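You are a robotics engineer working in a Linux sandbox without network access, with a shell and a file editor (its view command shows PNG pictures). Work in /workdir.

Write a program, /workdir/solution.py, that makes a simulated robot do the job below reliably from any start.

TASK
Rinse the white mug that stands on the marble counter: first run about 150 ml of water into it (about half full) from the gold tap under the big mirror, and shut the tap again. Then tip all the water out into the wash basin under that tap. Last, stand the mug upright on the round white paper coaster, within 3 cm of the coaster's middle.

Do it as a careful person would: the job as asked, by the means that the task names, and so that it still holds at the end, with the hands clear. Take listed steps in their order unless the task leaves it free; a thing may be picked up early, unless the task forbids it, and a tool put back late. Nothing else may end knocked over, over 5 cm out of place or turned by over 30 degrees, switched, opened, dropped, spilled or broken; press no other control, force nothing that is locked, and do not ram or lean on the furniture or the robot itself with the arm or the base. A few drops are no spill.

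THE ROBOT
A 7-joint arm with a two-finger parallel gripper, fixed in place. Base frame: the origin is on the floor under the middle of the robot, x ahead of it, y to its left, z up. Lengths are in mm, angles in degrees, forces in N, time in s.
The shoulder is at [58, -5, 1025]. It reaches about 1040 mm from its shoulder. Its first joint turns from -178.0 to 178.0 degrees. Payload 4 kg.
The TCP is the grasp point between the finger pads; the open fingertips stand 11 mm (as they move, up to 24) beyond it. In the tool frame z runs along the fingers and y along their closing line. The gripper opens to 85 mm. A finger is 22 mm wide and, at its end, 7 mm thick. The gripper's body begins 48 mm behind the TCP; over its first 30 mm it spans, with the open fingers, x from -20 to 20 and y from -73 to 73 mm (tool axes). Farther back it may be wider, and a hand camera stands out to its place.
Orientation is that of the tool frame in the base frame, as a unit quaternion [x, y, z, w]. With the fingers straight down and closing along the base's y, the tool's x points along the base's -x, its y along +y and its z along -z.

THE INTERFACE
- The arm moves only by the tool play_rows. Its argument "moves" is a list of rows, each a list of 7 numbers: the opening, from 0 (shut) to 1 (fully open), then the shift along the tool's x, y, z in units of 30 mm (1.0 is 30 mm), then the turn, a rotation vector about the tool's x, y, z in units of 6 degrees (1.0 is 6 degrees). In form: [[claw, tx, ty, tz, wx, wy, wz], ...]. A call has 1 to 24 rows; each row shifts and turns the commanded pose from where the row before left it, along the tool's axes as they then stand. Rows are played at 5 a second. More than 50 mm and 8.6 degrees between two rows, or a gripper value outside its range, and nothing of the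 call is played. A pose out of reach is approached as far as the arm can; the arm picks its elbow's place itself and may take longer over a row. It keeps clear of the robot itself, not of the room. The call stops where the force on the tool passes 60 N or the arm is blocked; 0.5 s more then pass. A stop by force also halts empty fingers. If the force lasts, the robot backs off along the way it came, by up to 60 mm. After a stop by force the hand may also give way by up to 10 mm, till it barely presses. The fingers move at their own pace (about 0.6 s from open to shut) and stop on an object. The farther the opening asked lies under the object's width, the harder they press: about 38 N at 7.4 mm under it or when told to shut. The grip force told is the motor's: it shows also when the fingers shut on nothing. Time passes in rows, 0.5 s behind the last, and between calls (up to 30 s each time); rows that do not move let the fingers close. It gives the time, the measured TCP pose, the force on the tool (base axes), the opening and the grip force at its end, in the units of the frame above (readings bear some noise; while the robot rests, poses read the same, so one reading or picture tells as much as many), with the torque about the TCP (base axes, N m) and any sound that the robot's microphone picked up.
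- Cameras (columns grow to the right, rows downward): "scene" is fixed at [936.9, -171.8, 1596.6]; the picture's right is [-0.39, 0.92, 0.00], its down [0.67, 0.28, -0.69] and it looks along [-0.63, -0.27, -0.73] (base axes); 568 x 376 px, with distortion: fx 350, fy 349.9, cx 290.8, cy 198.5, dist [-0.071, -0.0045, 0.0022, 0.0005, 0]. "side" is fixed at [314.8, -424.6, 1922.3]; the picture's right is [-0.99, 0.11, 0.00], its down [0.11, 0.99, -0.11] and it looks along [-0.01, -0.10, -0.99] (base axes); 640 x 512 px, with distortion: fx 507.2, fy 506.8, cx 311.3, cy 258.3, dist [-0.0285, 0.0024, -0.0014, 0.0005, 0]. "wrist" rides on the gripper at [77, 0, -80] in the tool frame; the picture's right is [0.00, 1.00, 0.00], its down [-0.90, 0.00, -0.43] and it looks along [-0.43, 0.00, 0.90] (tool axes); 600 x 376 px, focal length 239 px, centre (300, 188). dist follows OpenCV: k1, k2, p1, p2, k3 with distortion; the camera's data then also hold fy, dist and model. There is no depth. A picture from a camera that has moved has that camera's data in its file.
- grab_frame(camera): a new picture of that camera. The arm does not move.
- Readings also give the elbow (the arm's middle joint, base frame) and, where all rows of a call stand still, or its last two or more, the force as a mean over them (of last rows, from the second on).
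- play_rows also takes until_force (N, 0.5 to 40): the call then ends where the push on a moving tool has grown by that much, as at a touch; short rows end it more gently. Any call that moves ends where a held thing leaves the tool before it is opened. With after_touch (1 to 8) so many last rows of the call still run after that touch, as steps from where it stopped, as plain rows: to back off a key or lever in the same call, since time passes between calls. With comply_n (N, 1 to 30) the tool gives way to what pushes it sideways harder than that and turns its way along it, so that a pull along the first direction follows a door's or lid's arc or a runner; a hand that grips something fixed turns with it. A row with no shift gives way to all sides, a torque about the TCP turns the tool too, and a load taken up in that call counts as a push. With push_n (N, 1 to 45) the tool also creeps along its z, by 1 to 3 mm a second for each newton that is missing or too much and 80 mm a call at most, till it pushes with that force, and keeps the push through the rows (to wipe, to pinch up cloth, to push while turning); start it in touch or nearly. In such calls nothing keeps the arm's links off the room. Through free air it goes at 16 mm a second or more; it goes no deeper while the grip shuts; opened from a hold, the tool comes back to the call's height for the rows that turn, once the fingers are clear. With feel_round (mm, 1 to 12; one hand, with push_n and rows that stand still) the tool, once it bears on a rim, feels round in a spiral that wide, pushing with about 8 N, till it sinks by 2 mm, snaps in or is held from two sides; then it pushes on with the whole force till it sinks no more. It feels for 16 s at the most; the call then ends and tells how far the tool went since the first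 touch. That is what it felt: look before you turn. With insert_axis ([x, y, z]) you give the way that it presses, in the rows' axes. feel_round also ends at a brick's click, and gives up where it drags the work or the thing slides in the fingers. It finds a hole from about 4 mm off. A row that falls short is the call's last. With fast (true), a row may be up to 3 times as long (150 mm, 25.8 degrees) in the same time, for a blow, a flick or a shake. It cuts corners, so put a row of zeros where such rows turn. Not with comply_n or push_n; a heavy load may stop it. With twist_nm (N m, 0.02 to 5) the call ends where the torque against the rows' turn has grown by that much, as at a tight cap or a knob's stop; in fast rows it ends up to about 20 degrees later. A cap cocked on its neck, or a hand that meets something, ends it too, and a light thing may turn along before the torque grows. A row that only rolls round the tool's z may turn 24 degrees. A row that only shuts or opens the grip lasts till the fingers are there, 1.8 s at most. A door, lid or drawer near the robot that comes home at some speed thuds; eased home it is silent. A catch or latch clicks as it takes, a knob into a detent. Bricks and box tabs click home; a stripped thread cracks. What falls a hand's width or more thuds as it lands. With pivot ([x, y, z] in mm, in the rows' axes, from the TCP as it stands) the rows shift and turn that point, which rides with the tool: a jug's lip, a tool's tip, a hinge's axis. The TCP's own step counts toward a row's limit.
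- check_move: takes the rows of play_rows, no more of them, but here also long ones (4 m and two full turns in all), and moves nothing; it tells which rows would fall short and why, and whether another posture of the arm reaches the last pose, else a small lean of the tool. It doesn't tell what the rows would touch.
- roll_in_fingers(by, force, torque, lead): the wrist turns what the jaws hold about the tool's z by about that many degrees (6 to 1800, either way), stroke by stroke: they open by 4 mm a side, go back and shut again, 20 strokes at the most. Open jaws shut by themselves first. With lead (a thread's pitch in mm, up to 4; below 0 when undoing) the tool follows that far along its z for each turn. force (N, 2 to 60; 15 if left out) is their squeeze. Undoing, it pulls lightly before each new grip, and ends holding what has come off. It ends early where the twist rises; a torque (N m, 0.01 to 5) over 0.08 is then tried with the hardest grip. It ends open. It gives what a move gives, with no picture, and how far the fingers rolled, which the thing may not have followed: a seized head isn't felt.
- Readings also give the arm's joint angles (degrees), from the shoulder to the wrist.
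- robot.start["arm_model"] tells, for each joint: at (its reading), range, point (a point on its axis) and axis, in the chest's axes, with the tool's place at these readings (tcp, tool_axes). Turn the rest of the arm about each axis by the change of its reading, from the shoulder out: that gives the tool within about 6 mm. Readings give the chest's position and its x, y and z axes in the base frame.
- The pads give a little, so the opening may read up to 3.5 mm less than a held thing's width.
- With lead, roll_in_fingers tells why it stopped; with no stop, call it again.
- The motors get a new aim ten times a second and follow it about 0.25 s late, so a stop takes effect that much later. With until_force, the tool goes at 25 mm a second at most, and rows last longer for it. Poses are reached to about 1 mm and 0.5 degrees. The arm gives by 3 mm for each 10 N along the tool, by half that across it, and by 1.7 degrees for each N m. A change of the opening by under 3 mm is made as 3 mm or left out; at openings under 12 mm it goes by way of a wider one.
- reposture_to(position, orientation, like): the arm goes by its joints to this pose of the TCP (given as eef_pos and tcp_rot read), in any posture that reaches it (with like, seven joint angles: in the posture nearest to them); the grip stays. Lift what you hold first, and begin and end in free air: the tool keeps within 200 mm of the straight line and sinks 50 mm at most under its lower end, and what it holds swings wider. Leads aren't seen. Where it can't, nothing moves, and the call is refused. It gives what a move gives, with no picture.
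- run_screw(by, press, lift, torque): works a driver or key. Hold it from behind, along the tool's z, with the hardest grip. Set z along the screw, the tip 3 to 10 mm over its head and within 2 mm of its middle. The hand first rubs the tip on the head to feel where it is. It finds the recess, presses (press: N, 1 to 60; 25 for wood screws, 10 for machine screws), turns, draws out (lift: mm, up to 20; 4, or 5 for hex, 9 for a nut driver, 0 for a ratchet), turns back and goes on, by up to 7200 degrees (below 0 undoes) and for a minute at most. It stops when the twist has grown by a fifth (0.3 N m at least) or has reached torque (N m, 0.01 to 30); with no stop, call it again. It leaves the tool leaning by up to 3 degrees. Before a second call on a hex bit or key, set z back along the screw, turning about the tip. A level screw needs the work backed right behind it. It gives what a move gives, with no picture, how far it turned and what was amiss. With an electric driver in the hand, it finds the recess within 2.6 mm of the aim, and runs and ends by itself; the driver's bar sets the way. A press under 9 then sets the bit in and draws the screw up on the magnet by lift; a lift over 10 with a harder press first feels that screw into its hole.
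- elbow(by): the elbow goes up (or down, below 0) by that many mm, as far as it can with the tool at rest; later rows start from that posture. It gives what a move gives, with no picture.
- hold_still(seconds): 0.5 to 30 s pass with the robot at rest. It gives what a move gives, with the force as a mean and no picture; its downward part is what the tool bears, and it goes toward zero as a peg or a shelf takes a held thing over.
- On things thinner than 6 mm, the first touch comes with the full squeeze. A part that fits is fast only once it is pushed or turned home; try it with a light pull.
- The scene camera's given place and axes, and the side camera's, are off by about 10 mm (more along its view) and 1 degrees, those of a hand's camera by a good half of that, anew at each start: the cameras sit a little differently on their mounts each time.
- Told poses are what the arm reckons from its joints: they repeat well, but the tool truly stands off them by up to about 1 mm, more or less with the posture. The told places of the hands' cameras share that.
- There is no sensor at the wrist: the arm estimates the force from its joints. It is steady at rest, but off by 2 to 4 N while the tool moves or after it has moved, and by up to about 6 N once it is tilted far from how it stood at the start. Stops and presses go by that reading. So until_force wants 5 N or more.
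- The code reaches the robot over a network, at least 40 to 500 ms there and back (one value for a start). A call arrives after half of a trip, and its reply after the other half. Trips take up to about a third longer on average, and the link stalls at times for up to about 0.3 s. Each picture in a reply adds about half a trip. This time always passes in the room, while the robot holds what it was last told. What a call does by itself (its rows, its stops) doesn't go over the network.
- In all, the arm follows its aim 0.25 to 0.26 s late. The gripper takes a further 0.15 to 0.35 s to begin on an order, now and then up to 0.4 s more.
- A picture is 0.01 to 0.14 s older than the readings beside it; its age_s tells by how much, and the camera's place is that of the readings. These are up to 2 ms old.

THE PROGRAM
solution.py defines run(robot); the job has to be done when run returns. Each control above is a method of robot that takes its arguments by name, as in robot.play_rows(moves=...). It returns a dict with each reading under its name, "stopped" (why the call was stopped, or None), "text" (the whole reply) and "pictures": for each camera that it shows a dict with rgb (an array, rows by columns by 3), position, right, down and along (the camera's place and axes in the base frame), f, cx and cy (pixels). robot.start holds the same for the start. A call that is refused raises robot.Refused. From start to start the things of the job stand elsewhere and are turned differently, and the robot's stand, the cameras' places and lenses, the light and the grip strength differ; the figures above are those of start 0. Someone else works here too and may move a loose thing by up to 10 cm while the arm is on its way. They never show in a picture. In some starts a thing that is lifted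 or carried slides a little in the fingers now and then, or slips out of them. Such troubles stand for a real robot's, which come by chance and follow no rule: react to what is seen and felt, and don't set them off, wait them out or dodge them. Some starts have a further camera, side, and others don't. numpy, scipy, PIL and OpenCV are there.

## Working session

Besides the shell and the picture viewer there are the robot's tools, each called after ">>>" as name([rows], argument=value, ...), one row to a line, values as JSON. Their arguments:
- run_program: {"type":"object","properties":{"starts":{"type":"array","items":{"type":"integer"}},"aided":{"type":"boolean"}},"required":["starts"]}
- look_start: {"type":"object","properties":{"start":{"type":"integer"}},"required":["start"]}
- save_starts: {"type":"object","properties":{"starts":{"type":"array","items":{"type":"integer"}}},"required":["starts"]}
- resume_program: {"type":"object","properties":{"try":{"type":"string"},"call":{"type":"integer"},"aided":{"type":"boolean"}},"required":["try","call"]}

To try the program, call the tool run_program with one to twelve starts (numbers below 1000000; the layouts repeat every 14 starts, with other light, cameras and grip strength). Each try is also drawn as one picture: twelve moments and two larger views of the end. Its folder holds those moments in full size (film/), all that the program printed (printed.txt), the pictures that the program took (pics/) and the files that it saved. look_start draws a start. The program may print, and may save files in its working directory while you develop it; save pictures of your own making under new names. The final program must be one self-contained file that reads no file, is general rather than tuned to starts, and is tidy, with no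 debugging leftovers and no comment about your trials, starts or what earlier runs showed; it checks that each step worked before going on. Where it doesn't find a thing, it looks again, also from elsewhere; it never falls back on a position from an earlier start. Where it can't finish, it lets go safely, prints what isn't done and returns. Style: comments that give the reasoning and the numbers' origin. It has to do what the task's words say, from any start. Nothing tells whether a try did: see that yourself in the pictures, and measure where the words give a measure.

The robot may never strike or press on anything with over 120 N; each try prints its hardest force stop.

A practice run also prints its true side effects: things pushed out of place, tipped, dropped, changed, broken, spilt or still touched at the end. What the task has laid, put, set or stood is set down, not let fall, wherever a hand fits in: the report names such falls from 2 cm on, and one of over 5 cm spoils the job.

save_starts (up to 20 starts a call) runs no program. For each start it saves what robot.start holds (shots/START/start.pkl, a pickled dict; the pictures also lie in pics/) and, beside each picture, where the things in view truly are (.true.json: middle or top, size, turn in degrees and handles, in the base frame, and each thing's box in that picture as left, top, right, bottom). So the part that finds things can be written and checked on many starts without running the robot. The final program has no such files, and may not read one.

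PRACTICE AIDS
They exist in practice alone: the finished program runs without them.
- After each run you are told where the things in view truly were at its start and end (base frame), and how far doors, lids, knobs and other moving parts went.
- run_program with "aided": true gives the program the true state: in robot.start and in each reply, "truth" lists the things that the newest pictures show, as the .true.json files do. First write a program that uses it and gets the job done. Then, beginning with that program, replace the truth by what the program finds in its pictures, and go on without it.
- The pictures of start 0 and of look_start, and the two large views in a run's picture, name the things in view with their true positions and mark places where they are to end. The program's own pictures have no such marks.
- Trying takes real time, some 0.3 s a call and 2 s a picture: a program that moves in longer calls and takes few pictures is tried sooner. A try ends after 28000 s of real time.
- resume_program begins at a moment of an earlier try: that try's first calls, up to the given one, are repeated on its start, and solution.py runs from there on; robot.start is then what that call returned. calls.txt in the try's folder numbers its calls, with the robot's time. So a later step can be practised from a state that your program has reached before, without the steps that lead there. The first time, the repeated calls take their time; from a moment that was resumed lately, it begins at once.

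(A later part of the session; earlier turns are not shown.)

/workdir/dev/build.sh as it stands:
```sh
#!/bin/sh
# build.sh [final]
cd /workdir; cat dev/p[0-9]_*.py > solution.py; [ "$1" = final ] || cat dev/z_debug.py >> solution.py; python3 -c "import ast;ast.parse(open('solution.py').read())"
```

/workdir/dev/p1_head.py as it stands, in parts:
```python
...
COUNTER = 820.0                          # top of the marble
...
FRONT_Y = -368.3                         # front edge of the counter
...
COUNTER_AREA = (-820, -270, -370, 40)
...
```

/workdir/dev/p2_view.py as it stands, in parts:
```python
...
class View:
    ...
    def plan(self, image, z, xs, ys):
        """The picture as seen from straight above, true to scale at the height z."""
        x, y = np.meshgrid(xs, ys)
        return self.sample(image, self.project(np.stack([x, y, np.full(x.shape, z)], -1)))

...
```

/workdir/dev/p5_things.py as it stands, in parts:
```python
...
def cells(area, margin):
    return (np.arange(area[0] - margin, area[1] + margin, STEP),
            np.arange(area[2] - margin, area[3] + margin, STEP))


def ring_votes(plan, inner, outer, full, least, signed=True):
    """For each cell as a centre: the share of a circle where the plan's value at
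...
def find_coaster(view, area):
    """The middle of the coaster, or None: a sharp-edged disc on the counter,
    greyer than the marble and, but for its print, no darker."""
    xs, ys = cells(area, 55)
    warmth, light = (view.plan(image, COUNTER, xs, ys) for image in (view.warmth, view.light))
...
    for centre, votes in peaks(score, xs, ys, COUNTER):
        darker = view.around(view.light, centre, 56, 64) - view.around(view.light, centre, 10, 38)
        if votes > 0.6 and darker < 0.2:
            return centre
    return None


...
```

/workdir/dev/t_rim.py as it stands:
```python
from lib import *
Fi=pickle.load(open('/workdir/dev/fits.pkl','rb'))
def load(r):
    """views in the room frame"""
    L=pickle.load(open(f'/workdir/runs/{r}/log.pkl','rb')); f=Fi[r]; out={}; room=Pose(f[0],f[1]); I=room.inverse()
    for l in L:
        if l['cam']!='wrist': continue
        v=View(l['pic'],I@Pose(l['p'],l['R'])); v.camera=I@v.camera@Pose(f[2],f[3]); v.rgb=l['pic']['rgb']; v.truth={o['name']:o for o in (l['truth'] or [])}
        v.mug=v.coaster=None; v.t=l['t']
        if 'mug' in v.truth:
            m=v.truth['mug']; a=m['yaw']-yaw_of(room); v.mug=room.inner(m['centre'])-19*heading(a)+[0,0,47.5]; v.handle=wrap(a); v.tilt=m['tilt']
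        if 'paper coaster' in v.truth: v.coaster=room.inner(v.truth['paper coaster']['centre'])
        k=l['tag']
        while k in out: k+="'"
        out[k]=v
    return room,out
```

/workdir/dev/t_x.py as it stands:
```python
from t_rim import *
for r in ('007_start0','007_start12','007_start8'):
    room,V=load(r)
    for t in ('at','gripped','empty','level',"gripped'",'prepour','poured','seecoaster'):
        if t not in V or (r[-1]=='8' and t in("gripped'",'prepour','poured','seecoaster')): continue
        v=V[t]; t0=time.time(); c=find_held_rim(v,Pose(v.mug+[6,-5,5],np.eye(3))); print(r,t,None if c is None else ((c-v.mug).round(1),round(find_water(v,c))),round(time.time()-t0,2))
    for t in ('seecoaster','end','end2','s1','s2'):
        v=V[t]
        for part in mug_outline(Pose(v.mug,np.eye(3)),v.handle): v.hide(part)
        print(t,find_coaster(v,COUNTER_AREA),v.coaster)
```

```bash
cd /workdir/dev && python3 - <<'E'
s=open('p5_things.py').read()
s=s.replace('''    score = (ring_votes(warmth''','''    # The floor and the wooden box are far warmer or darker than marble; their edges don't count.
    marble = view.plan(view.warmth, COUNTER, *cells(COUNTER_AREA, -40))
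    other = (np.abs(warmth - np.nanmedian(np.append(marble, 0.4))) > 0.25) | (ys < FRONT_Y + 6)[:, None]
    other = cv2.dilate(other.astype(np.uint8), np.ones((5, 5))) > 0
    warmth[other] = light[other] = np.nan
    score = (ring_votes(warmth''')
open('p5_things.py','w').write(s)
E
python3 t_x.py | grep -v '^007'; ./build.sh
```

```text
seecoaster None [-503.90300131 -182.80955542  820.        ]
end None [-503.90300131 -182.80955542  820.        ]
end2 [-503. -185.  820.] [-503.90300131 -182.80955542  820.        ]
s1 [-505. -183.  820.] None
s2 [-505. -183.  820.] [-503.90300131 -182.80955542  820.        ]
seecoaster None [-511.33530236  -26.63156294  820.        ]
end [-515.  -25.  820.] [-511.33530236  -26.63156294  820.        ]
end2 [-513.  -27.  820.] [-511.33530236  -26.63156294  820.        ]
s1 [-513.  -25.  820.] None
s2 [-513.  -25.  820.] [-511.33530236  -26.63156294  820.        ]
seecoaster [-547. -129.  820.] [-543.75370719 -131.76124454  820.        ]
end [-545. -129.  820.] [-543.75370719 -131.76124454  820.        ]
end2 [-545. -129.  820.] [-543.75370719 -131.76124454  820.        ]
s1 [-547. -129.  820.] None
s2 [-547. -129.  820.] [-543.75370719 -131.76124454  820.        ]
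```

>>> run_program(starts=[0,12], aided=true)

```text
start 0: the program ran to its end; ended at 235 s after 122 calls; force stops 0; side effects: none; picture: runs/012_start0/film.png
truly, at the start (base frame, mm): mug middle [517.0, -416.0, 867.0], turned 180.0 degrees; wash basin middle [171.0, -624.0, 601.0], turned 180.0 degrees; right coaster top [676.0, -440.0, 820.0], turned 164.0 degrees
truly, at the end (base frame, mm): mug middle [658.0, -443.0, 868.0], turned -175.0 degrees; wash basin middle [171.0, -624.0, 601.0], turned 180.0 degrees; right coaster top [676.0, -440.0, 820.0], turned 164.0 degrees; soap dish middle [320.0, -775.0, 826.0], turned 162.0 degrees; guest soap middle [322.0, -784.0, 835.0], turned -150.0 degrees
truly, parts that move: bamboo box drawer slides from 0 (shut) to 150 (open) mm: 0 at the start, 0 to 0 on the way, 0 at the end; basin tap knob turns from 0 (shut) to 90 (open) degrees: 0 at the start, 0 to 18.8 on the way, 0 at the end; wash basin stopper turns from 0 (shut) to 90 (open) degrees: 90 at the start, 90 to 90 on the way, 90 at the end; top supply drawer slides from 0 (shut) to 360 (open) mm: 0 at the start, 0 to 0 on the way, 0 at the end; left cleaning cupboard door turns from 0 (shut) to 100 (open) degrees: 0 at the start, 0 to 0 on the way, 0 at the end
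turn_knob False knob 19.8
Trying again, as the mug did not come between the fingers.
Trying again, as the mug did not come between the fingers.
catch_water 152.86 knob 19.8
water 142
turn_knob False knob 1.4
The mug is rinsed and stands on the coaster.
t 234.4

start 12: the program ran to its end; ended at 243 s after 96 calls; force stops 0; side effects: mug tipped; mug was dropped, not set down; mug was let fall 17 cm into its place; picture: runs/012_start12/film.png
truly, at the start (base frame, mm): mug middle [413.0, 435.0, 867.0], turned -90.0 degrees; wash basin middle [624.0, 71.0, 601.0], turned -90.0 degrees; right coaster top [597.0, 583.0, 820.0], turned 21.0 degrees
truly, at the end (base frame, mm): mug middle [473.0, 233.0, 711.0], turned 9.0 degrees; wash basin middle [624.0, 71.0, 601.0], turned -90.0 degrees; right coaster top [597.0, 583.0, 820.0], turned 21.0 degrees; basin tap knob middle [798.0, -40.0, 879.0], turned to 0.0 degrees (shut 0.0, open 90.0); wash basin stopper middle [602.0, 75.0, 679.0], turned to 90.0 degrees (shut 0.0, open 90.0)
truly, parts that move: bamboo box drawer slides from 0 (shut) to 150 (open) mm: 0 at the start, 0 to 0 on the way, 0 at the end; basin tap knob turns from 0 (shut) to 90 (open) degrees: 0 at the start, 0 to 18.5 on the way, 0 at the end; wash basin stopper turns from 0 (shut) to 90 (open) degrees: 90 at the start, 90 to 90 on the way, 90 at the end
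turn_knob False knob 19.3
Trying again, as the mug slipped out of the fingers.
Trying again, as no upright mug was found.
Trying again, as no upright mug was found.
Trying again, as no upright mug was found.
Stopping, as no upright mug was found. Not done: fill the mug, shut the tap, find the coaster, tip the water out, stand the mug on the coaster.
turn_knob False knob 1.0
t 242.6
```

```bash
cd /workdir && head -90 runs/012_start0/trace.txt | cut -c1-190; echo ------; grep -n -B22 -A8 TEXT runs/012_start12/trace.txt | cut -c1-420 | head -70
```

```text
0.0 > find_room 
8.9 play_ 1 [ 408.  -210.6 1190.4] az180 F [1.3, -0.8, 1.1] w 85.1 0.0 q [-17, 14, 21, 65, -5, 102, -144]  
8.9    rough_room #-1 [ 174. -612.    0.] az180 4.56
15.8 repos 0 [-2.0000e-01 -2.0030e+02  1.1504e+03] az90 F [2.9, 1.3, -0.1] w 85.1 0.0 q [-61, -4, 5, 99, 14, 58, -29]  
15.8    TRUE #0 mug [-362.  -196.   914.5] h0 tilt 0
15.8    rough_room #0 [ 162. -612.    0.] az180 1.01
15.8    fit_room #0 [ 170.8 -624.3    0. ] az180 [-2.2 -3.6 -2.6] az-0 0.87
25.2 repos 0 [-130.  -169.7 1100.1] az155 F [1.3, 2.0, -2.1] w 85.1 0.0 q [-81, 11, -1, 96, -38, 55, 72]  
25.2    TRUE #1 mug [-364.9 -208.8  914.5] h0 tilt 0
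28.3 repos 0 [-380.4 -169.9 1099.3] az155 F [1.0, 1.1, -0.5] w 85.1 0.1 q [-50, 26, 0, 75, -21, 46, 35]  
28.3    TRUE #2 mug [-364.9 -208.8  914.5] h0 tilt 0
28.3    TRUE coaster [-505. -185.  820.]
31.5 repos 0 [ 130.3  -60.  1079.9] az90 F [1.3, 1.8, -2.1] w 85.1 0.0 q [-92, 10, 1, 102, -5, 27, 7]  
31.5    TRUE #3 mug [-364.9 -208.8  914.5] h0 tilt 0
31.5    TRUE knob 0.0
31.5    fit_room #3 [ 170.1 -622.5    0. ] az-180 [-2.3 -3.9 -2.4] az-0 0.86
31.5    find_mug #3 [-364.  -206.1  915. ]
31.5    find_mug #3 [-366.4 -207.7  915. ]
31.5    find_mug #3 [-364.6 -207.8  915. ]
31.5    find_mug #3 None
31.5 > fill 
31.5 > turn_knob 20 1.00
34.0 repos 0 [ 129.2  -59.9 1080. ] az90 F [2.3, 1.8, -2.5] w 85.1 0.2 q [-93, 10, 0, 103, -6, 27, 8]  
36.2 play_ 7 [111.1 143.1 917.1] az90 F [1.8, 0.5, -0.7] w 68.0 0.1 q [-89, 45, 2, 76, -6, 18, 6]  
38.7 play_ 5 [111.  172.4 883.6] az90 F [1.5, 1.8, -0.8] w 68.0 0.1 q [-89, 51, 2, 71, -7, 18, 6]  
40.1 play_ 1 [110.8 172.1 883.3] az91 F [1.64, 1.85, -0.5] w 50.9 37.4 q [-89, 51, 2, 71, -7, 18, 6]  
42.6 play_ 7 [111.4 172.3 883.3] az110 F [1.4, 2.3, -0.9] w 50.9 37.6 q [-106, 56, -21, 66, -3, 25, 32]  
44.0 play_ 1 [111.4 172.3 883.2] az110 F [1.11, 2.38, -0.64] w 68.5 0.0 q [-106, 56, -21, 65, -3, 25, 32]  
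45.6 play_ 4 [144.2  81.3 998.1] az110 F [1.1, 1.4, -1.3] w 68.5 0.2 q [-117, 38, -28, 79, -4, 30, 33]  
47.3 play_ 5 [119.8 -70.2 980. ] az140 F [0.4, 1.5, -1.8] w 85.1 0.0 q [-157, 53, -69, 103, -6, 27, 76]  
47.3    TRUE #4 mug [-366.4 -205.6  914.5] h-0 tilt 0
47.3    TRUE knob 18.8
48.9 hold_ 0 [119.4 -70.4 980. ] az140 F [-0.82, 1.75, -1.86] w 85.1 0.2 q [-157, 53, -69, 103, -6, 27, 76]  
48.9    TRUE #5 mug [-366.4 -205.6  914.5] h-0 tilt 0
48.9    TRUE knob 18.8
48.9    stream_flicker #5 0.95
48.9 < turn_knob False knob 19.8
48.9 > take 
50.1 play_ 1 [ 119.3 -110.3  980.1] az140 F [0.6, 2.8, -3.3] w 85.1 0.0 q [-163, 52, -72, 110, -7, 25, 77]  
51.4 play_ 3 [ 119.2 -110.  1100.4] az140 F [-0.4, 1.4, -2.8] w 85.1 0.1 q [-167, 40, -79, 99, -11, 41, 70]  
62.2 repos 0 [-281.9 -237.5 1099.8] az160 F [0.2, 1.5, -2.2] w 85.1 0.0 q [-54, 10, 7, 103, 133, -40, -110]  
63.1 play_ 1 [-281.9 -237.5 1056.5] az160 F [0.2, 1.1, -1.6] w 85.1 0.0 q [-58, 12, 2, 108, 126, -34, -100]  
63.1    TRUE #6 mug [-366.4 -205.6  914.5] h-0 tilt 0
63.1    TRUE coaster [-506.4 -181.2  820. ]
63.1    find_mug #6 [-365.  -205.3  915. ]
63.1    find_handle #6 0.00
64.7 play_ 2 [-288.9 -232.6  969.3] az160 F [-0.5, 2.5, -1.2] w 85.1 0.2 q [-74, 23, -20, 115, 109, -19, -78]  
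64.7    TRUE #7 mug [-366.4 -205.6  914.5] h-0 tilt 0
64.7    TRUE coaster [-506.4 -181.2  820. ]
64.7    find_mug #7 [-365.1 -205.3  915. ]
66.0 play_ 1 [-315.  -223.   940.5] az160 F [-0.3, 1.8, -1.4] w 85.1 0.0 q [-74, 29, -24, 112, 101, -14, -70]  
66.0    TRUE #8 mug [-366.4 -205.6  914.5] h-0 tilt 0
66.0    TRUE coaster [-506.4 -181.2  820. ]
66.0    find_mug #8 [-365.  -205.4  915. ]
70.0 play_ 7 [-362.5 -206.1  890.5] az160 F [0.5, 1.1, -0.9] w 85.1 0.2 q [-68, 39, -24, 107, 78, -9, -46]  
70.0    TRUE #9 mug [-366.4 -205.6  914.5] h-0 tilt 0
70.0    TRUE coaster [-506.4 -181.2  820. ]
70.0    find_held_rim #9 None
71.2 play_ 1 [-362.3 -205.9  891.1] az160 F [0.44, 1.16, -0.91] w 85.1 0.0 q [-68, 39, -24, 107, 78, -9, -46]  
73.1 play_ 5 [-288.6 -232.5  969.2] az160 F [-0.5, 2.5, -1.8] w 85.1 0.0 q [-73, 23, -18, 115, 108, -20, -77]  
73.1 ! take the mug did not come between the fingers
73.1 ! fill the mug did not come between the fingers
73.1 > fill 
73.1 > take 
74.2 play_ 2 [-282.1 -235.9 1055.4] az160 F [0.1, 1.4, -2.0] w 85.1 0.1 q [-58, 13, 2, 108, 125, -34, -100]  
74.2    TRUE #10 mug [-366.4 -205.6  914.5] h-0 tilt 0
74.2    TRUE coaster [-506.4 -181.2  820. ]
74.2    find_mug #10 [-365.3 -205.5  915. ]
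74.2    find_handle #10 0.00
75.8 play_ 2 [-290.  -233.6  969.2] az160 F [0.7, 1.7, -1.0] w 85.1 0.0 q [-73, 23, -19, 115, 108, -20, -77]  
75.8    TRUE #11 mug [-366.4 -205.6  914.5] h-0 tilt 0
75.8    TRUE coaster [-506.4 -181.2  820. ]
75.8    find_mug #11 [-364.9 -205.5  915. ]
77.2 play_ 1 [-316.2 -223.5  939.7] az160 F [-0.2, 1.7, -1.5] w 85.1 0.0 q [-72, 29, -22, 112, 100, -15, -69]  
77.2    TRUE #12 mug [-366.4 -205.6  914.5] h-0 tilt 0
77.2    TRUE coaster [-506.4 -181.2  820. ]
77.2    find_mug #12 [-365.  -205.2  915. ]
81.1 play_ 8 [-362.8 -206.1  891. ] az160 F [0.8, 1.7, -1.7] w 85.1 0.0 q [-68, 39, -23, 107, 78, -10, -46]  
81.1    TRUE #13 mug [-366.4 -205.6  914.5] h-0 tilt 0
81.1    TRUE coaster [-506.4 -181.2  820. ]
81.1    find_held_rim #13 None
82.4 play_ 1 [-362.6 -206.1  891.1] az160 F [0.86, 1.63, -1.66] w 85.1 0.1 q [-68, 39, -23, 107, 78, -10, -46]  
84.3 play_ 5 [-288.8 -232.9  968.8] az160 F [1.2, 1.9, -1.7] w 85.1 0.0 q [-75, 23, -21, 115, 108, -19, -77]  
84.3 ! take the mug did not come between the fingers
84.3 ! fill the mug did not come between the fingers
84.3 > fill 
84.3 > take 
85.6 play_ 2 [-282.4 -235.2 1056.5] az160 F [0.5, 2.9, -2.4] w 85.1 0.1 q [-58, 13, 1, 108, 126, -34, -101]  
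85.6    TRUE #14 mug [-366.4 -205.6  914.5] h-0 tilt 0
85.6    TRUE coaster [-506.4 -181.2  820. ]
------
41-61.7 repos 0 [-300.4 -241.9 1099.8] az160 F [0.4, 0.3, 0.2] w 85.0 0.1 q [34, 1, 0, 112, 135, -36, -114]  
42-62.6 play_ 1 [-299.9 -241.7 1055.5] az160 F [1.7, -0.2, 0.2] w 85.0 0.2 q [33, 4, 0, 118, 124, -30, -101]  
43-62.6    TRUE #6 mug [-382.6 -211.   914.5] h-0 tilt 0
44-62.6    TRUE coaster [-511.5  -26.9  820. ]
45-62.6    find_mug #6 [-383.  -210.4  915. ]
46-62.6    find_handle #6 0.00
47-64.2 play_ 2 [-306.6 -238.1  968.4] az160 F [0.5, -0.5, 0.3] w 85.0 0.0 q [22, 16, -15, 126, 90, -20, -63]  
48-64.2    TRUE #7 mug [-382.6 -211.   914.5] h-0 tilt 0
49-64.2    TRUE coaster [-511.5  -26.9  820. ]
50-64.2    find_mug #7 [-382.9 -209.9  915. ]
51-65.4 play_ 1 [-333.8 -228.3  940. ] az160 F [0.1, -0.9, 0.5] w 85.0 0.0 q [30, 21, -10, 124, 75, -20, -49]  
52-65.4    TRUE #8 mug [-382.6 -211.   914.5] h-0 tilt 0
53-65.4    TRUE coaster [-511.5  -26.9  820. ]
54-65.4    find_mug #8 [-382.8 -209.8  915. ]
55-68.9 play_ 7 [-380.5 -210.6  891.6] az160 F [0.9, -0.4, 0.1] w 85.0 0.0 q [38, 31, -4, 120, 58, -22, -34]  
56-68.9    TRUE #9 mug [-382.6 -211.   914.5] h-0 tilt 0
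57-68.9    TRUE coaster [-511.5  -26.9  820. ]
58-68.9    find_held_rim #9 [-380.4 -211.5  920.1]
59-70.9 play_ 1 [-380.6 -211.3  890.6] az160 F [0.95, 0.36, 0.5] w 78.4 22.8 q [38, 32, -4, 120, 58, -22, -34]  
60-72.9 play_ 3 [-381.  -212.3  914.9] az160 F [1.2, -0.1, -2.6] w 78.4 22.8 q [34, 29, -10, 118, 66, -17, -42]  
61-72.9    held-nominal (f,s,u) [-0.3 -0.6  0.4] w 78.4
62-75.4 play_ 23 [-162.8 -142.1  878.3] az160 F [0.7, 0.7, -0.2] w 0.0 17.4 q [3, 32, -2, 124, 92, -39, -35] stopped in row 9: the held thing left the tool; the commanded pose is now the measured one 
63:75.4 TEXT t: 75.4
64-eef_pos: [482.0, 234.3, 878.3]
65-tcp_rot: [0.757, 0.529, 0.315, -0.22]
66-wrist_force: [0.7, 0.7, -0.2]
67-torque: [0.1, 0.32, 0.08]
68-gripper_width: 0.0
69-finger_force: 17.4
70-joint angles: [2.9, 31.5, -2.2, 124.4, 91.9, -39.0, -35.1]
71-elbow: [279.9, 6.0, 1384.1]
```

View /workdir/runs/012_start12/film.png

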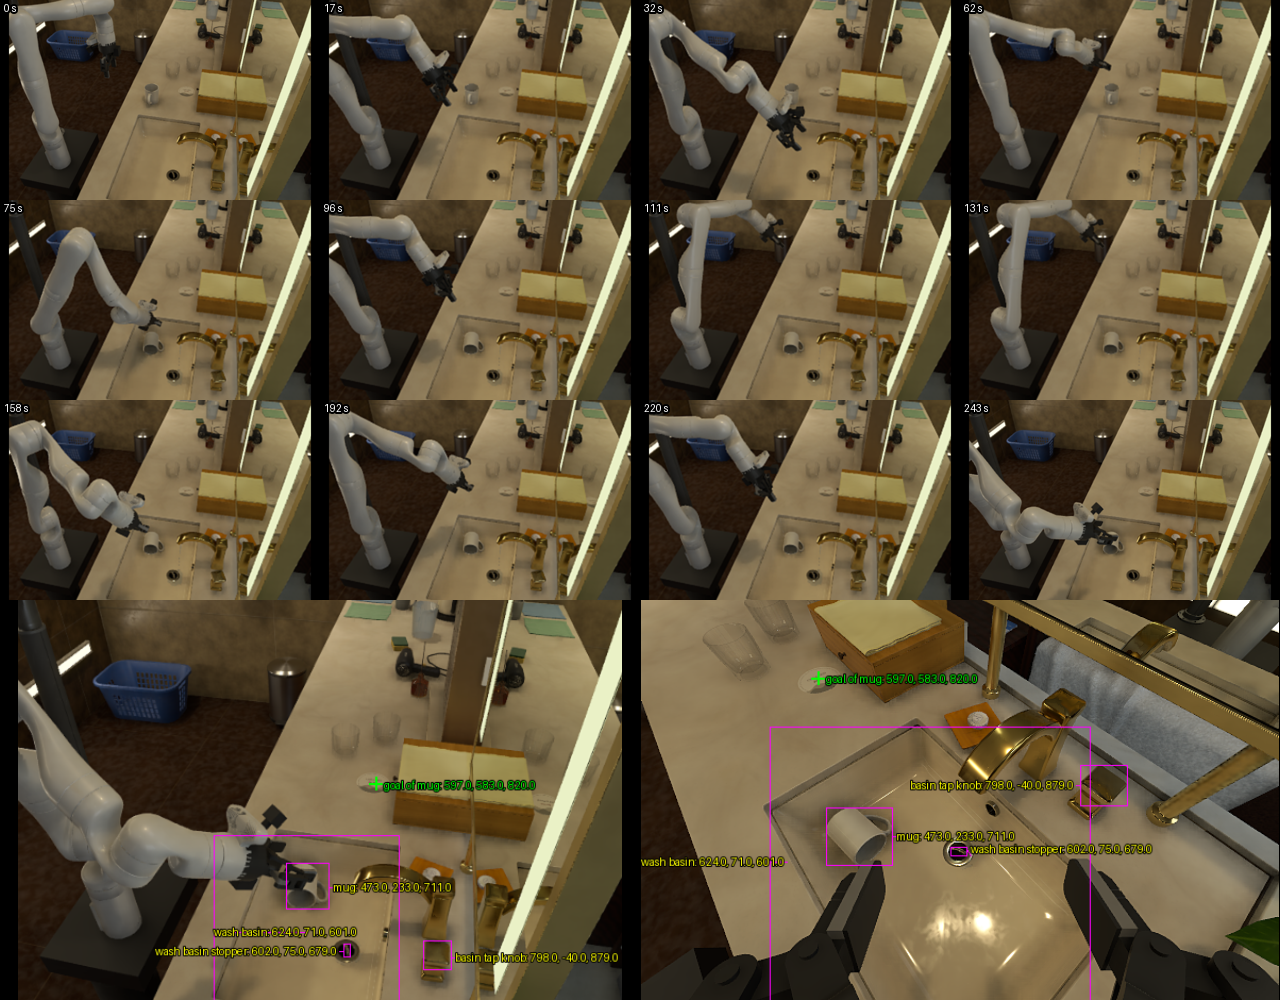

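```bash
cd /workdir && ls && ls dev runs && wc -l dev/p*.py dev/z_debug.py && cat dev/p1_head.py dev/p2_view.py
```

```text
dev
pics
runs
shots
solution.py
start0
view
dev:
base.py
build.sh
e1.py
e2.py
e3.py
e4.py
e5.py
fits.pkl
geo.py
lib.py
mont.py
mounts.pkl
p1_head.py
p2_view.py
p3_room.py
p4_fit.py
p5_things.py
p6_arm.py
p7_job.py
show.py
sum_rough.py
t_bundle.py
t_drain.py
t_find.py
t_fit.py
t_rim.py
t_rough.py
t_x.py
z_debug.py

runs:
002_start1
003_start12
004_start12
005_start12
006_start12
007_start0
007_start12
007_start8
008_start1
008_start16
008_start22
008_start25
008_start3
008_start5
008_start7
008_start9
012_start0
012_start12
   53 dev/p1_head.py
  173 dev/p2_view.py
   86 dev/p3_room.py
   70 dev/p4_fit.py
  160 dev/p5_things.py
  126 dev/p6_arm.py
  492 dev/p7_job.py
   60 dev/z_debug.py
 1220 total
"""Rinse the white mug under the gold tap and stand it on the paper coaster.

The plug in the drain stands on edge right under the tap, so the mug cannot be
stood there. With one hand the order is therefore: open the tap, hold the mug in
the stream, stand it aside in the basin, shut the tap, take the mug again, tip
it out and stand it on the coaster.

Places are given in the room's frame, which is found anew from the pictures:
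its origin is on the floor under the basin, x runs to the right along the
counter, y toward the mirror and z up. Lengths are in mm, angles in degrees.
"""
import cv2
import numpy as np
from scipy.ndimage import maximum_filter
from scipy.optimize import least_squares
from scipy.spatial.transform import Rotation

UP = np.array([0.0, 0.0, 1.0])

# The build of the washstand, triangulated from wrist pictures to about 1 mm.
COUNTER = 820.0                          # top of the marble
SEAM = 800.7                             # dark line where the basin meets the marble
FLOOR = 680.0                            # flat bottom of the basin
FRONT_Y = -368.3                         # front edge of the counter
JOINT_X = 372.0                          # dark joint between two slabs
OPENING = (-256.7, 256.7, -255.0, 77.0)  # cut-out for the basin: x from, to, y from, to
DRAIN, DRAIN_RADIUS = np.array([-4.5, -20.0, 678.0]), 20.9
KNOB = np.array([111.0, 174.0, 881.0])   # square, 50 mm wide; opens anticlockwise
STREAM = np.array([11.0, 2.0, 0.0])      # the water falls straight down here
SPOUT_TOP = 1000.0

# What the hand and the mug must keep out of: x from, to, y from, to, z from, to.
SOLIDS = np.array([
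    (-2000, -240, FRONT_Y, 300, 0, COUNTER),  # the counter around the basin,
    (240, 2000, FRONT_Y, 300, 0, COUNTER),    # with its walls' inward slope added
    (-240, 240, FRONT_Y, -243, 0, COUNTER),
    (-240, 240, 65, 300, 0, COUNTER),
    (-632, -334, 38, 290, 0, 925),            # bamboo box with its drawer knob
    (-12, 32, -17, 200, 930, SPOUT_TOP)])     # spout

# Where loose things can stand: x from, to, y from, to.
COUNTER_AREA = (-820, -270, -370, 40)
BASIN_AREA = (-210, 210, -215, 35)

# The mug and the coaster, measured in the same way.
MUG_HEIGHT = 95.0
MUG_WIDTH = 78.0
MOUTH = 36.5         # inner radius of the rim; the rim is 3.5 mm wide
BORE, DEPTH = 34.0, 86.0  # inner radius lower down, and the bottom's depth under the rim
HANDLE_REACH = 77.0  # from the mug's axis
COASTER = 49.0       # radius

WATER = 150.0        # ml, as asked


# ---------------------------------------------------------------- geometry

def turn_z(degrees):
    return Rotation.from_euler('z', degrees, degrees=True).as_matrix()


def turn_by(vector):
    return Rotation.from_rotvec(vector, degrees=True).as_matrix()


def wrap(degrees):
    return (degrees + 180.0) % 360.0 - 180.0


def azimuth_of(vector):
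    return np.degrees(np.arctan2(vector[1], vector[0]))


def heading(degrees):
    """Level unit vector(s) at an azimuth."""
    a = np.radians(degrees)
    return np.stack([np.cos(a), np.sin(a), np.zeros_like(a)], -1)


class Pose:
    """A position p and axes R (columns), both given in an outer frame."""

    def __init__(self, p, R):
        self.p, self.R = np.array(p, float), np.array(R, float)

    def outer(self, points):
        return np.asarray(points, float) @ self.R.T + self.p

    def inner(self, points):
        return (np.asarray(points, float) - self.p) @ self.R

    def __matmul__(self, other):
        return Pose(self.outer(other.p), self.R @ other.R)

    def inverse(self):
        return Pose(-self.R.T @ self.p, self.R.T)

    def shifted(self, by):
        return Pose(self.p + by, self.R)

    def back(self, by):
        """Drawn back along its own z: for the hand, along the fingers."""
        return self.shifted(-by * self.R[:, 2])

    def turn_to(self, other):
        """The rotation vector to another pose, in this one's axes."""
        return Rotation.from_matrix(self.R.T @ other.R).as_rotvec(degrees=True)


UNMOVED = Pose(np.zeros(3), np.eye(3))


def hand_pose(p, azimuth, dip, roll=0.0):
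    """Fingers along an azimuth and dipped under the level; unrolled, they
    close level and the camera is on top."""
    ahead, d = heading(azimuth), np.radians(dip)
    z = ahead * np.cos(d) - UP * np.sin(d)
    x = ahead * np.sin(d) + UP * np.cos(d)
    return Pose(p, np.column_stack([x, np.cross(z, x), z]) @ turn_z(roll))


# ---------------------------------------------------------------- pictures

class View:
    """A picture and the pose of its camera.

    It is kept as logarithms, so that differences do not depend on the light:
    `light` is the brightness and `warmth` is red over blue. Marble is warm,
    gold is warmer, and the mug and the coaster are much less so.
    """

    def __init__(self, picture, tool=None):
        rgb = cv2.GaussianBlur(picture['rgb'].astype(np.float32), (0, 0), 0.7)
        log = np.log(rgb + 8.0)
        self.light = log.mean(2)
        self.warmth = cv2.GaussianBlur(log[..., 0] - log[..., 2], (0, 0), 0.8)
        axes = [picture[key] for key in ('right', 'down', 'along')]
        self.camera = Pose(picture['position'], np.column_stack(axes))
        self.focal = np.array([picture['f'], picture.get('fy', picture['f'])])
        self.centre = np.array([picture['cx'], picture['cy']])
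        self.dist = picture.get('dist')
        self.tool = tool
        # The fingers fill two wedges in the lower part of a wrist picture.
        self.free = np.ones(self.light.shape, np.uint8)
        if tool is not None:
            v, u = np.indices(self.free.shape)
            aside = np.abs(u - self.centre[0])
            self.free[(v > 222) & (aside > 45) & (aside < 135 + 1.7 * (v - 222))] = 0

    def hide(self, points):
        """Leave out the part of the picture that a convex body covers."""
        pixels = self.project(points)
        hull = cv2.convexHull(np.clip(pixels[pixels[:, 0] > -1e4], -3000, 3000).astype(np.int32))
        cv2.fillConvexPoly(self.free, hull, 0)

    def project(self, points, camera=None):
        local = (camera or self.camera).inner(points)
        xy = local[..., :2] / np.maximum(local[..., 2:], 1.0)
        if self.dist is not None:
            k1, k2, p1, p2, k3 = self.dist
            x, y = xy[..., 0], xy[..., 1]
            r = np.minimum(x * x + y * y, 2.0)  # the model folds back far outside the picture
            gain = 1 + r * (k1 + r * (k2 + r * k3))
            xy = np.stack([x * gain + 2 * p1 * x * y + p2 * (r + 2 * x * x),
                           y * gain + 2 * p2 * x * y + p1 * (r + 2 * y * y)], -1)
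        return np.where(local[..., 2:] > 1.0, self.centre + self.focal * xy, -1e4)

    def sample(self, image, pixels, masked=True):
        """Values at a 2-d array of pixels; NaN outside the picture and on the fingers."""
        pixels = np.clip(pixels, -1e4, 1e4).astype(np.float32)
        values = cv2.remap(image, pixels, None, cv2.INTER_LINEAR, borderValue=np.nan)
        if masked:
            values[cv2.remap(self.free, pixels, None, cv2.INTER_NEAREST) == 0] = np.nan
        return values

    def plan(self, image, z, xs, ys):
        """The picture as seen from straight above, true to scale at the height z."""
        x, y = np.meshgrid(xs, ys)
        return self.sample(image, self.project(np.stack([x, y, np.full(x.shape, z)], -1)))

    def around(self, image, centre, inner, outer):
        """The median over a level ring between two radii; NaN if it is out of sight."""
        values = self.sample(image, self.project([ring(centre, r) for r in np.linspace(inner, outer, 4)]))
        values = values[np.isfinite(values)]
        return np.median(values) if values.size > 16 else np.nan

    def edges(self, pixels, normals, reach, kind='step', masked=True):
        """Search along each normal for an edge: its offset in pixels and its contrast.

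        A 'step' gets lighter along the normal, a 'line' is thin and dark, and
        at 'either' or 'warmth' the brightness or the colour changes either way.
        """
        steps = np.arange(-reach - 3.0, reach + 3.1, 0.5)
        where = pixels[:, None] + steps[None, :, None] * normals[:, None]
        if kind == 'warmth':
            profile = self.sample(self.warmth, where, masked)
        else:  # on a linear scale: logarithms would pull an edge to its dark side
            profile = np.exp(self.sample(self.light, where, masked))
            profile /= profile.mean(1, keepdims=True)
        if kind == 'line':
            response = np.minimum(profile[:, :-8], profile[:, 8:]) - profile[:, 4:-4]
        else:
            response = profile[:, 6:-2] - profile[:, 2:-6]
        response = np.nan_to_num(response if kind in ('step', 'line') else np.abs(response))
        rows = np.arange(len(pixels))
        k = np.argmax(response[:, 1:-1], 1) + 1
        before, peak, after = (response[rows, k + i] for i in (-1, 0, 1))
        bend = before - 2 * peak + after
        offset = steps[k + 4] + 0.25 * (before - after) / np.minimum(bend, -1e-6)
        return offset, np.where((peak >= before) & (peak >= after), peak, 0.0)


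def line(a, b, count):
    return np.linspace(np.array(a, float), np.array(b, float), count)


def ring(centre, radius, count=48):
    """A level circle; it runs clockwise, so its outside is on the left."""
    return centre + radius * heading(np.linspace(360, 0, count, endpoint=False))


def left_normals(pixels):
    """Unit normals of a curve in a picture, toward its left side."""
    along = np.gradient(pixels, axis=0)
    along /= np.linalg.norm(along, axis=1, keepdims=True) + 1e-9
    return np.column_stack([along[:, 1], -along[:, 0]])
```

```bash
cd /workdir && cat dev/p5_things.py dev/p6_arm.py
```

```text
# ---------------------------------------------------------------- mug, coaster and water

STEP = 2.0  # mm per cell of the plans in which circles are sought


def cells(area, margin):
    return (np.arange(area[0] - margin, area[1] + margin, STEP),
            np.arange(area[2] - margin, area[3] + margin, STEP))


def ring_votes(plan, inner, outer, full, least, signed=True):
    """For each cell as a centre: the share of a circle where the plan's value at
    the outer radius exceeds the one at the inner radius by `full`. Hidden parts
    are left out, as long as the share `least` of the circle is in sight."""
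    votes, seen = np.zeros_like(plan), np.zeros_like(plan)
    for way in heading(np.arange(0, 360, 12))[:, :2]:
        a, b = (cv2.warpAffine(plan, np.column_stack([np.eye(2), way * r / STEP]), plan.shape[::-1],
                               flags=cv2.INTER_LINEAR | cv2.WARP_INVERSE_MAP, borderValue=np.nan)
                for r in (inner, outer))
        votes += np.nan_to_num(np.clip((b - a if signed else np.abs(b - a)) / full, -0.5, 1))
        seen += np.isfinite(b - a)
    return votes / np.maximum(seen, 30 * least)


def peaks(score, xs, ys, z, count=8):
    """The places of a score's highest local maxima, best first."""
    j, i = np.nonzero(score == maximum_filter(score, 5))
    order = np.argsort(-score[j, i])[:count]
    return [(np.array([xs[i[k]], ys[j[k]], z]), score[j[k], i[k]]) for k in order]


def fit_circle(view, frame, radius, kind, axes, reaches, masked=True):
    """Shift a circle, given by its frame, along `axes` until it lies on an edge.
    Returns its centre and the share of it that matches."""
    points, axes = frame.outer(ring(np.zeros(3), radius, 72)), np.array(axes, float)
    x = np.zeros(len(axes))
    for reach in reaches:
        pixels = view.project(points + x @ axes)
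        across = left_normals(pixels)
        offset, contrast = view.edges(pixels, across, reach, kind, masked)
        found, seen = pixels + offset[:, None] * across, contrast > (0.015 if kind == 'warmth' else 0.03)

        def misfit(x):
            return ((view.project(points + x @ axes) - found) * across).sum(1) * seen

        fit = least_squares(misfit, x, loss='cauchy', f_scale=max(0.6, reach / 4))
        x = fit.x
    return frame.p + x @ axes, np.mean(seen & (np.abs(fit.fun) < 1.2))


LEVEL = np.eye(3)[:2]


def find_mug(view, area, ground):
    """The middle of the rim of the mug, standing on the given ground, or None.

    The rim is a light ring round a darker inside, and that inside is greyer
    than what lies around. Glasses have the marble's colour, and the coaster
    is as light inside as at its edge.
    """
    xs, ys = cells(area, 40)
    z = ground + MUG_HEIGHT
    score = ring_votes(view.plan(view.light, z, xs, ys), MOUTH - 4, MOUTH + 2, 0.1, 1.0)
    best, best_share = None, 0.6
    for centre, votes in peaks(score, xs, ys, z):
        if votes > 0.5:
            centre, share = fit_circle(view, Pose(centre, np.eye(3)), MOUTH, 'step', LEVEL, (4, 2.5))
            greyer = view.around(view.warmth, centre, 50, 62) - view.around(view.warmth, centre, 16, 32)
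            darker = view.around(view.light, centre, 38, 39) - view.around(view.light, centre, 16, 32)
            if share > best_share and greyer > 0.04 and darker > 0.12:
                best, best_share = centre, share
    return best


def find_handle(view, rim):
    """The azimuth of the mug's handle, or None. From above, it is a bar 14 mm
    wide, as light as the rim and greyer than the ground on both its sides."""
    azimuths = np.arange(0, 360, 3.0)
    out, aside = heading(azimuths)[:, None], heading(azimuths + 90)[:, None]
    bar = rim - 14 * UP + np.arange(50, 70, 2.0)[:, None] * out
    left, middle, right = (view.project(bar + d * aside) for d in (13, 0, -13))
    grey = view.sample(view.warmth, middle)
    sides = [np.clip((view.sample(view.warmth, side) - grey) / 0.06, -1, 1) for side in (left, right)]
    alike = ((view.sample(view.light, middle) > view.around(view.light, rim, 38, 39) - 0.25)
             & (grey < view.around(view.warmth, rim, 37, 38) + 0.05))
    score = np.nan_to_num(np.minimum(*sides) * alike).mean(1)
    score = sum(np.roll(score, k) for k in (-1, 0, 1)) / 3
    return azimuths[np.argmax(score)] if score.max() > 0.3 else None


def find_coaster(view, area):
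    """The middle of the coaster, or None: a sharp-edged disc on the counter,
    greyer than the marble and, but for its print, no darker."""
    xs, ys = cells(area, 55)
    warmth, light = (view.plan(image, COUNTER, xs, ys) for image in (view.warmth, view.light))
    # The floor and the wooden box are far warmer or darker than marble; their edges don't count.
    marble = view.plan(view.warmth, COUNTER, *cells(COUNTER_AREA, -40))
    other = (np.abs(warmth - np.nanmedian(np.append(marble, 0.4))) > 0.25) | (ys < FRONT_Y + 6)[:, None]
    other = cv2.dilate(other.astype(np.uint8), np.ones((5, 5))) > 0
    warmth[other] = light[other] = np.nan
    score = (ring_votes(warmth, COASTER - 4, COASTER + 5, 0.04, 0.5)
             + ring_votes(light, COASTER - 1.5, COASTER + 3.5, 0.08, 0.5, signed=False)) / 2
    for centre, votes in peaks(score, xs, ys, COUNTER):
        darker = view.around(view.light, centre, 56, 64) - view.around(view.light, centre, 10, 38)
        if votes > 0.6 and darker < 0.2:
            return centre
    return None


def best_ring(view, image, frame, shifts, inner, outer, full):
    """Of the shifts of a circle, given by its frame, the one at which the picture
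    steps up best from the inner to the outer radius: the shifted frame and its votes."""
    a, b = (view.sample(image, view.project(frame.outer(ring(np.zeros(3), r)) + shifts[:, None]), False)
            for r in (inner, outer))
    votes = np.nan_to_num(np.clip((b - a) / full, -0.5, 1)).sum(1) / np.maximum(np.isfinite(b - a).sum(1), 30)
    return frame.shifted(shifts[np.argmax(votes)]), votes.max()


def lattice(*axes):
    return np.stack(np.meshgrid(*axes), -1).reshape(-1, 3)


def find_held_rim(view, expected):
    """The middle of the rim of the mug between the fingers, or None.
    The rim's apparent size gives its distance from the camera."""
    shifts = lattice(np.arange(-20, 21, 2.0), np.arange(-20, 21, 2.0), np.arange(-28, 9, 4.0)) @ expected.R.T
    frame, _ = best_ring(view, view.light, expected, shifts, MOUTH - 2, MOUTH + 1.5, 0.1)
    centre, share = fit_circle(view, frame, MOUTH, 'step', np.eye(3), (8, 4, 3), masked=False)
    return centre if share > 0.45 else None


def find_water(view, rim):
    """The ml of water in the upright mug, seen from above; 0 if none shows.
    Water is bluer than the dry wall, and its edge tells how deep it lies."""
    shifts = lattice(np.arange(-6, 7, 1.5), np.arange(-6, 7, 1.5), -np.arange(6, DEPTH - 4, 2.0))
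    frame, votes = best_ring(view, view.warmth, Pose(rim, np.eye(3)), shifts, BORE - 1.5, BORE + 1.5, 0.06)
    if votes < 0.5:
        return 0.0
    centre, _ = fit_circle(view, frame, BORE, 'warmth', np.eye(3), (3, 2), masked=False)
    return np.pi * BORE ** 2 * (DEPTH - (rim[2] - centre[2])) / 1000


def stream_flicker(first, second):
    """How much more two pictures differ where the stream would fall than beside it."""
    change = cv2.GaussianBlur(np.abs(first.light - second.light), (0, 0), 1.0)
    pixels = first.project(line(STREAM + 915 * UP, STREAM + 730 * UP, 60))
    across = left_normals(pixels)[:, None] * np.arange(-6.0, 7.0)[:, None]
    on, left, right = (first.sample(change, pixels[:, None] + across + [aside, 0], False).max(1).mean()
                       for aside in (0, -22, 22))
    return on / max((left + right) / 2, 0.004)


def mug_outline(mug, handle):
    """Points just outside the mug's body and its handle; `mug` has its origin
    in the middle of the rim and z along the axis."""
    body = np.vstack([ring(np.zeros(3), 42, 16), ring(-MUG_HEIGHT * UP, 39, 16)])
    grip = lattice([40, HANDLE_REACH + 2], [-9, 9], [-10, -72]) @ turn_z(handle).T
    return mug.outer(body), mug.outer(grip)


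# ---------------------------------------------------------------- the arm

class Trouble(Exception):
    """A step went wrong; another go may mend it."""


# Shoulder in the base frame, upper arm, forearm and wrist to TCP, from the arm's model.
SHOULDER = np.array([58.0, -5.0, 1025.0])
UPPER_ARM, FOREARM, HAND = 420.8, 314.3, 309.5


def posture(tool, wrist_up):
    """Joint angles for a tool pose (base frame), with the elbow at its highest.
    Two postures of the wrist give each pose; `wrist_up` has joint 6 negative."""
    reach = tool.back(HAND).p - SHOULDER
    elbow = np.arccos(np.clip((reach @ reach - UPPER_ARM ** 2 - FOREARM ** 2) / (2 * UPPER_ARM * FOREARM), -1, 1))
    lean = (np.arctan2(np.hypot(*reach[:2]), reach[2])
            - np.arctan2(FOREARM * np.sin(elbow), UPPER_ARM + FOREARM * np.cos(elbow)))
    swing, lean, elbow = azimuth_of(reach), np.degrees(lean), np.degrees(elbow)
    wrist = (turn_z(swing) @ turn_by([0, lean + elbow, 0])).T @ tool.R @ turn_z(180)
    twist, bend, roll = Rotation.from_matrix(wrist).as_euler('ZYZ', degrees=True)
    if wrist_up:
        twist, bend, roll = wrap(twist + 180), -bend, wrap(roll + 180)
    return [float(angle) for angle in (swing, lean, 0, elbow, -twist, bend, -roll)]


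class Arm:
    """Moves and looks in the room's frame.

    Rows are steps from the pose last commanded, so that pose is kept in `aim`.
    """

    def __init__(self, robot):
        self.robot, self.reading = robot, robot.start
        self.room = self.mount = UNMOVED
        self.claw = 1.0
        self.aim = self.measured()

    def measured(self):
        return Pose(self.reading['eef_pos'], Rotation.from_quat(self.reading['tcp_rot']).as_matrix())

    @property
    def pose(self):
        return self.room.inverse() @ self.measured()

    @property
    def width(self):
        return self.reading['gripper_width']

    def rows_to(self, targets, step, turn):
        rows, at = [], self.aim
        for target in targets:
            goal = self.room @ target
            shift, spin = goal.p - at.p, at.turn_to(goal)
            count = int(max(1, np.ceil(np.linalg.norm(shift) / step), np.ceil(np.linalg.norm(spin) / turn)))
            for i in range(count):
                axes = at.R @ turn_by(spin * i / count)
                rows.append([float(v) for v in (self.claw, *(shift / count @ axes / 30), *(spin / count / 6))])
            at = goal
        return rows

    def play(self, targets, step, turn, **stop):
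        """Go straight from pose to pose, at most `step` mm and `turn` degrees
        a row. Returns why the arm stopped early, or None."""
        rows = self.rows_to(targets, step, turn)
        self.aim = self.room @ targets[-1]
        for i in range(0, len(rows), 24):
            self.reading = self.robot.play_rows(moves=rows[i:i + 24], **stop)
            if self.reading['stopped']:
                break
        # After a stop, or further off than the arm's own 1 mm and its sag, the aim is where it is.
        if self.reading['stopped'] or not self.is_at(targets[-1], 2.5, 2.0):
            self.aim = self.measured()
        return self.reading['stopped']

    def is_at(self, target, distance, angle):
        pose = self.pose
        return np.linalg.norm(pose.p - target.p) < distance and np.linalg.norm(pose.turn_to(target)) < angle

    def go(self, *targets, step=45, turn=8):
        """A move through free air, which has to arrive."""
        stopped = self.play(targets, step, turn)
        if not stopped and not self.is_at(targets[-1], 2.5, 2.0) and self.is_at(targets[-1], 15, 6):
            stopped = self.play(targets[-1:], step, turn)
        if stopped or not self.is_at(targets[-1], 4, 3):
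            raise Trouble(stopped or 'a pose was out of reach')

    def feel(self, target, force):
        """A slow move that ends at a touch. Returns the mm left to the target."""
        self.play([target], 10, 4, until_force=force)
        return np.linalg.norm(self.pose.p - target.p)

    def swing(self, target, wrist_up=False):
        """Go by the joints into a known posture: rows alone let the elbow wander.
        The tool may sink 50 mm on the way, so both ends have to be high."""
        goal = self.room @ target
        try:
            self.reading = self.robot.reposture_to(
                position=goal.p.tolist(), orientation=Rotation.from_matrix(goal.R).as_quat().tolist(),
                like=posture(goal, wrist_up))
        except self.robot.Refused:
            self.go(target)
            return
        self.aim = goal
        if self.reading['stopped'] or not self.is_at(target, 4, 3):
            self.aim = self.measured()
            raise Trouble(self.reading['stopped'] or 'a pose was out of reach')

    def grip(self, claw):
        self.claw = claw
        self.reading = self.robot.play_rows(moves=[[claw, 0, 0, 0, 0, 0, 0]])

    def rest(self, seconds):
        self.reading = self.robot.hold_still(seconds=float(seconds))

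    def picture(self):
        """A wrist view in the base frame, with the camera where it is told to be."""
        return View(self.robot.grab_frame(camera='wrist')['pictures']['wrist'], self.measured())

    def look(self, view=None):
        """A wrist view in the room's frame, with the camera where it truly is."""
        view, inside = view or self.picture(), self.room.inverse()
        view.camera, view.tool = inside @ view.camera @ self.mount, inside @ view.tool
        return view
```

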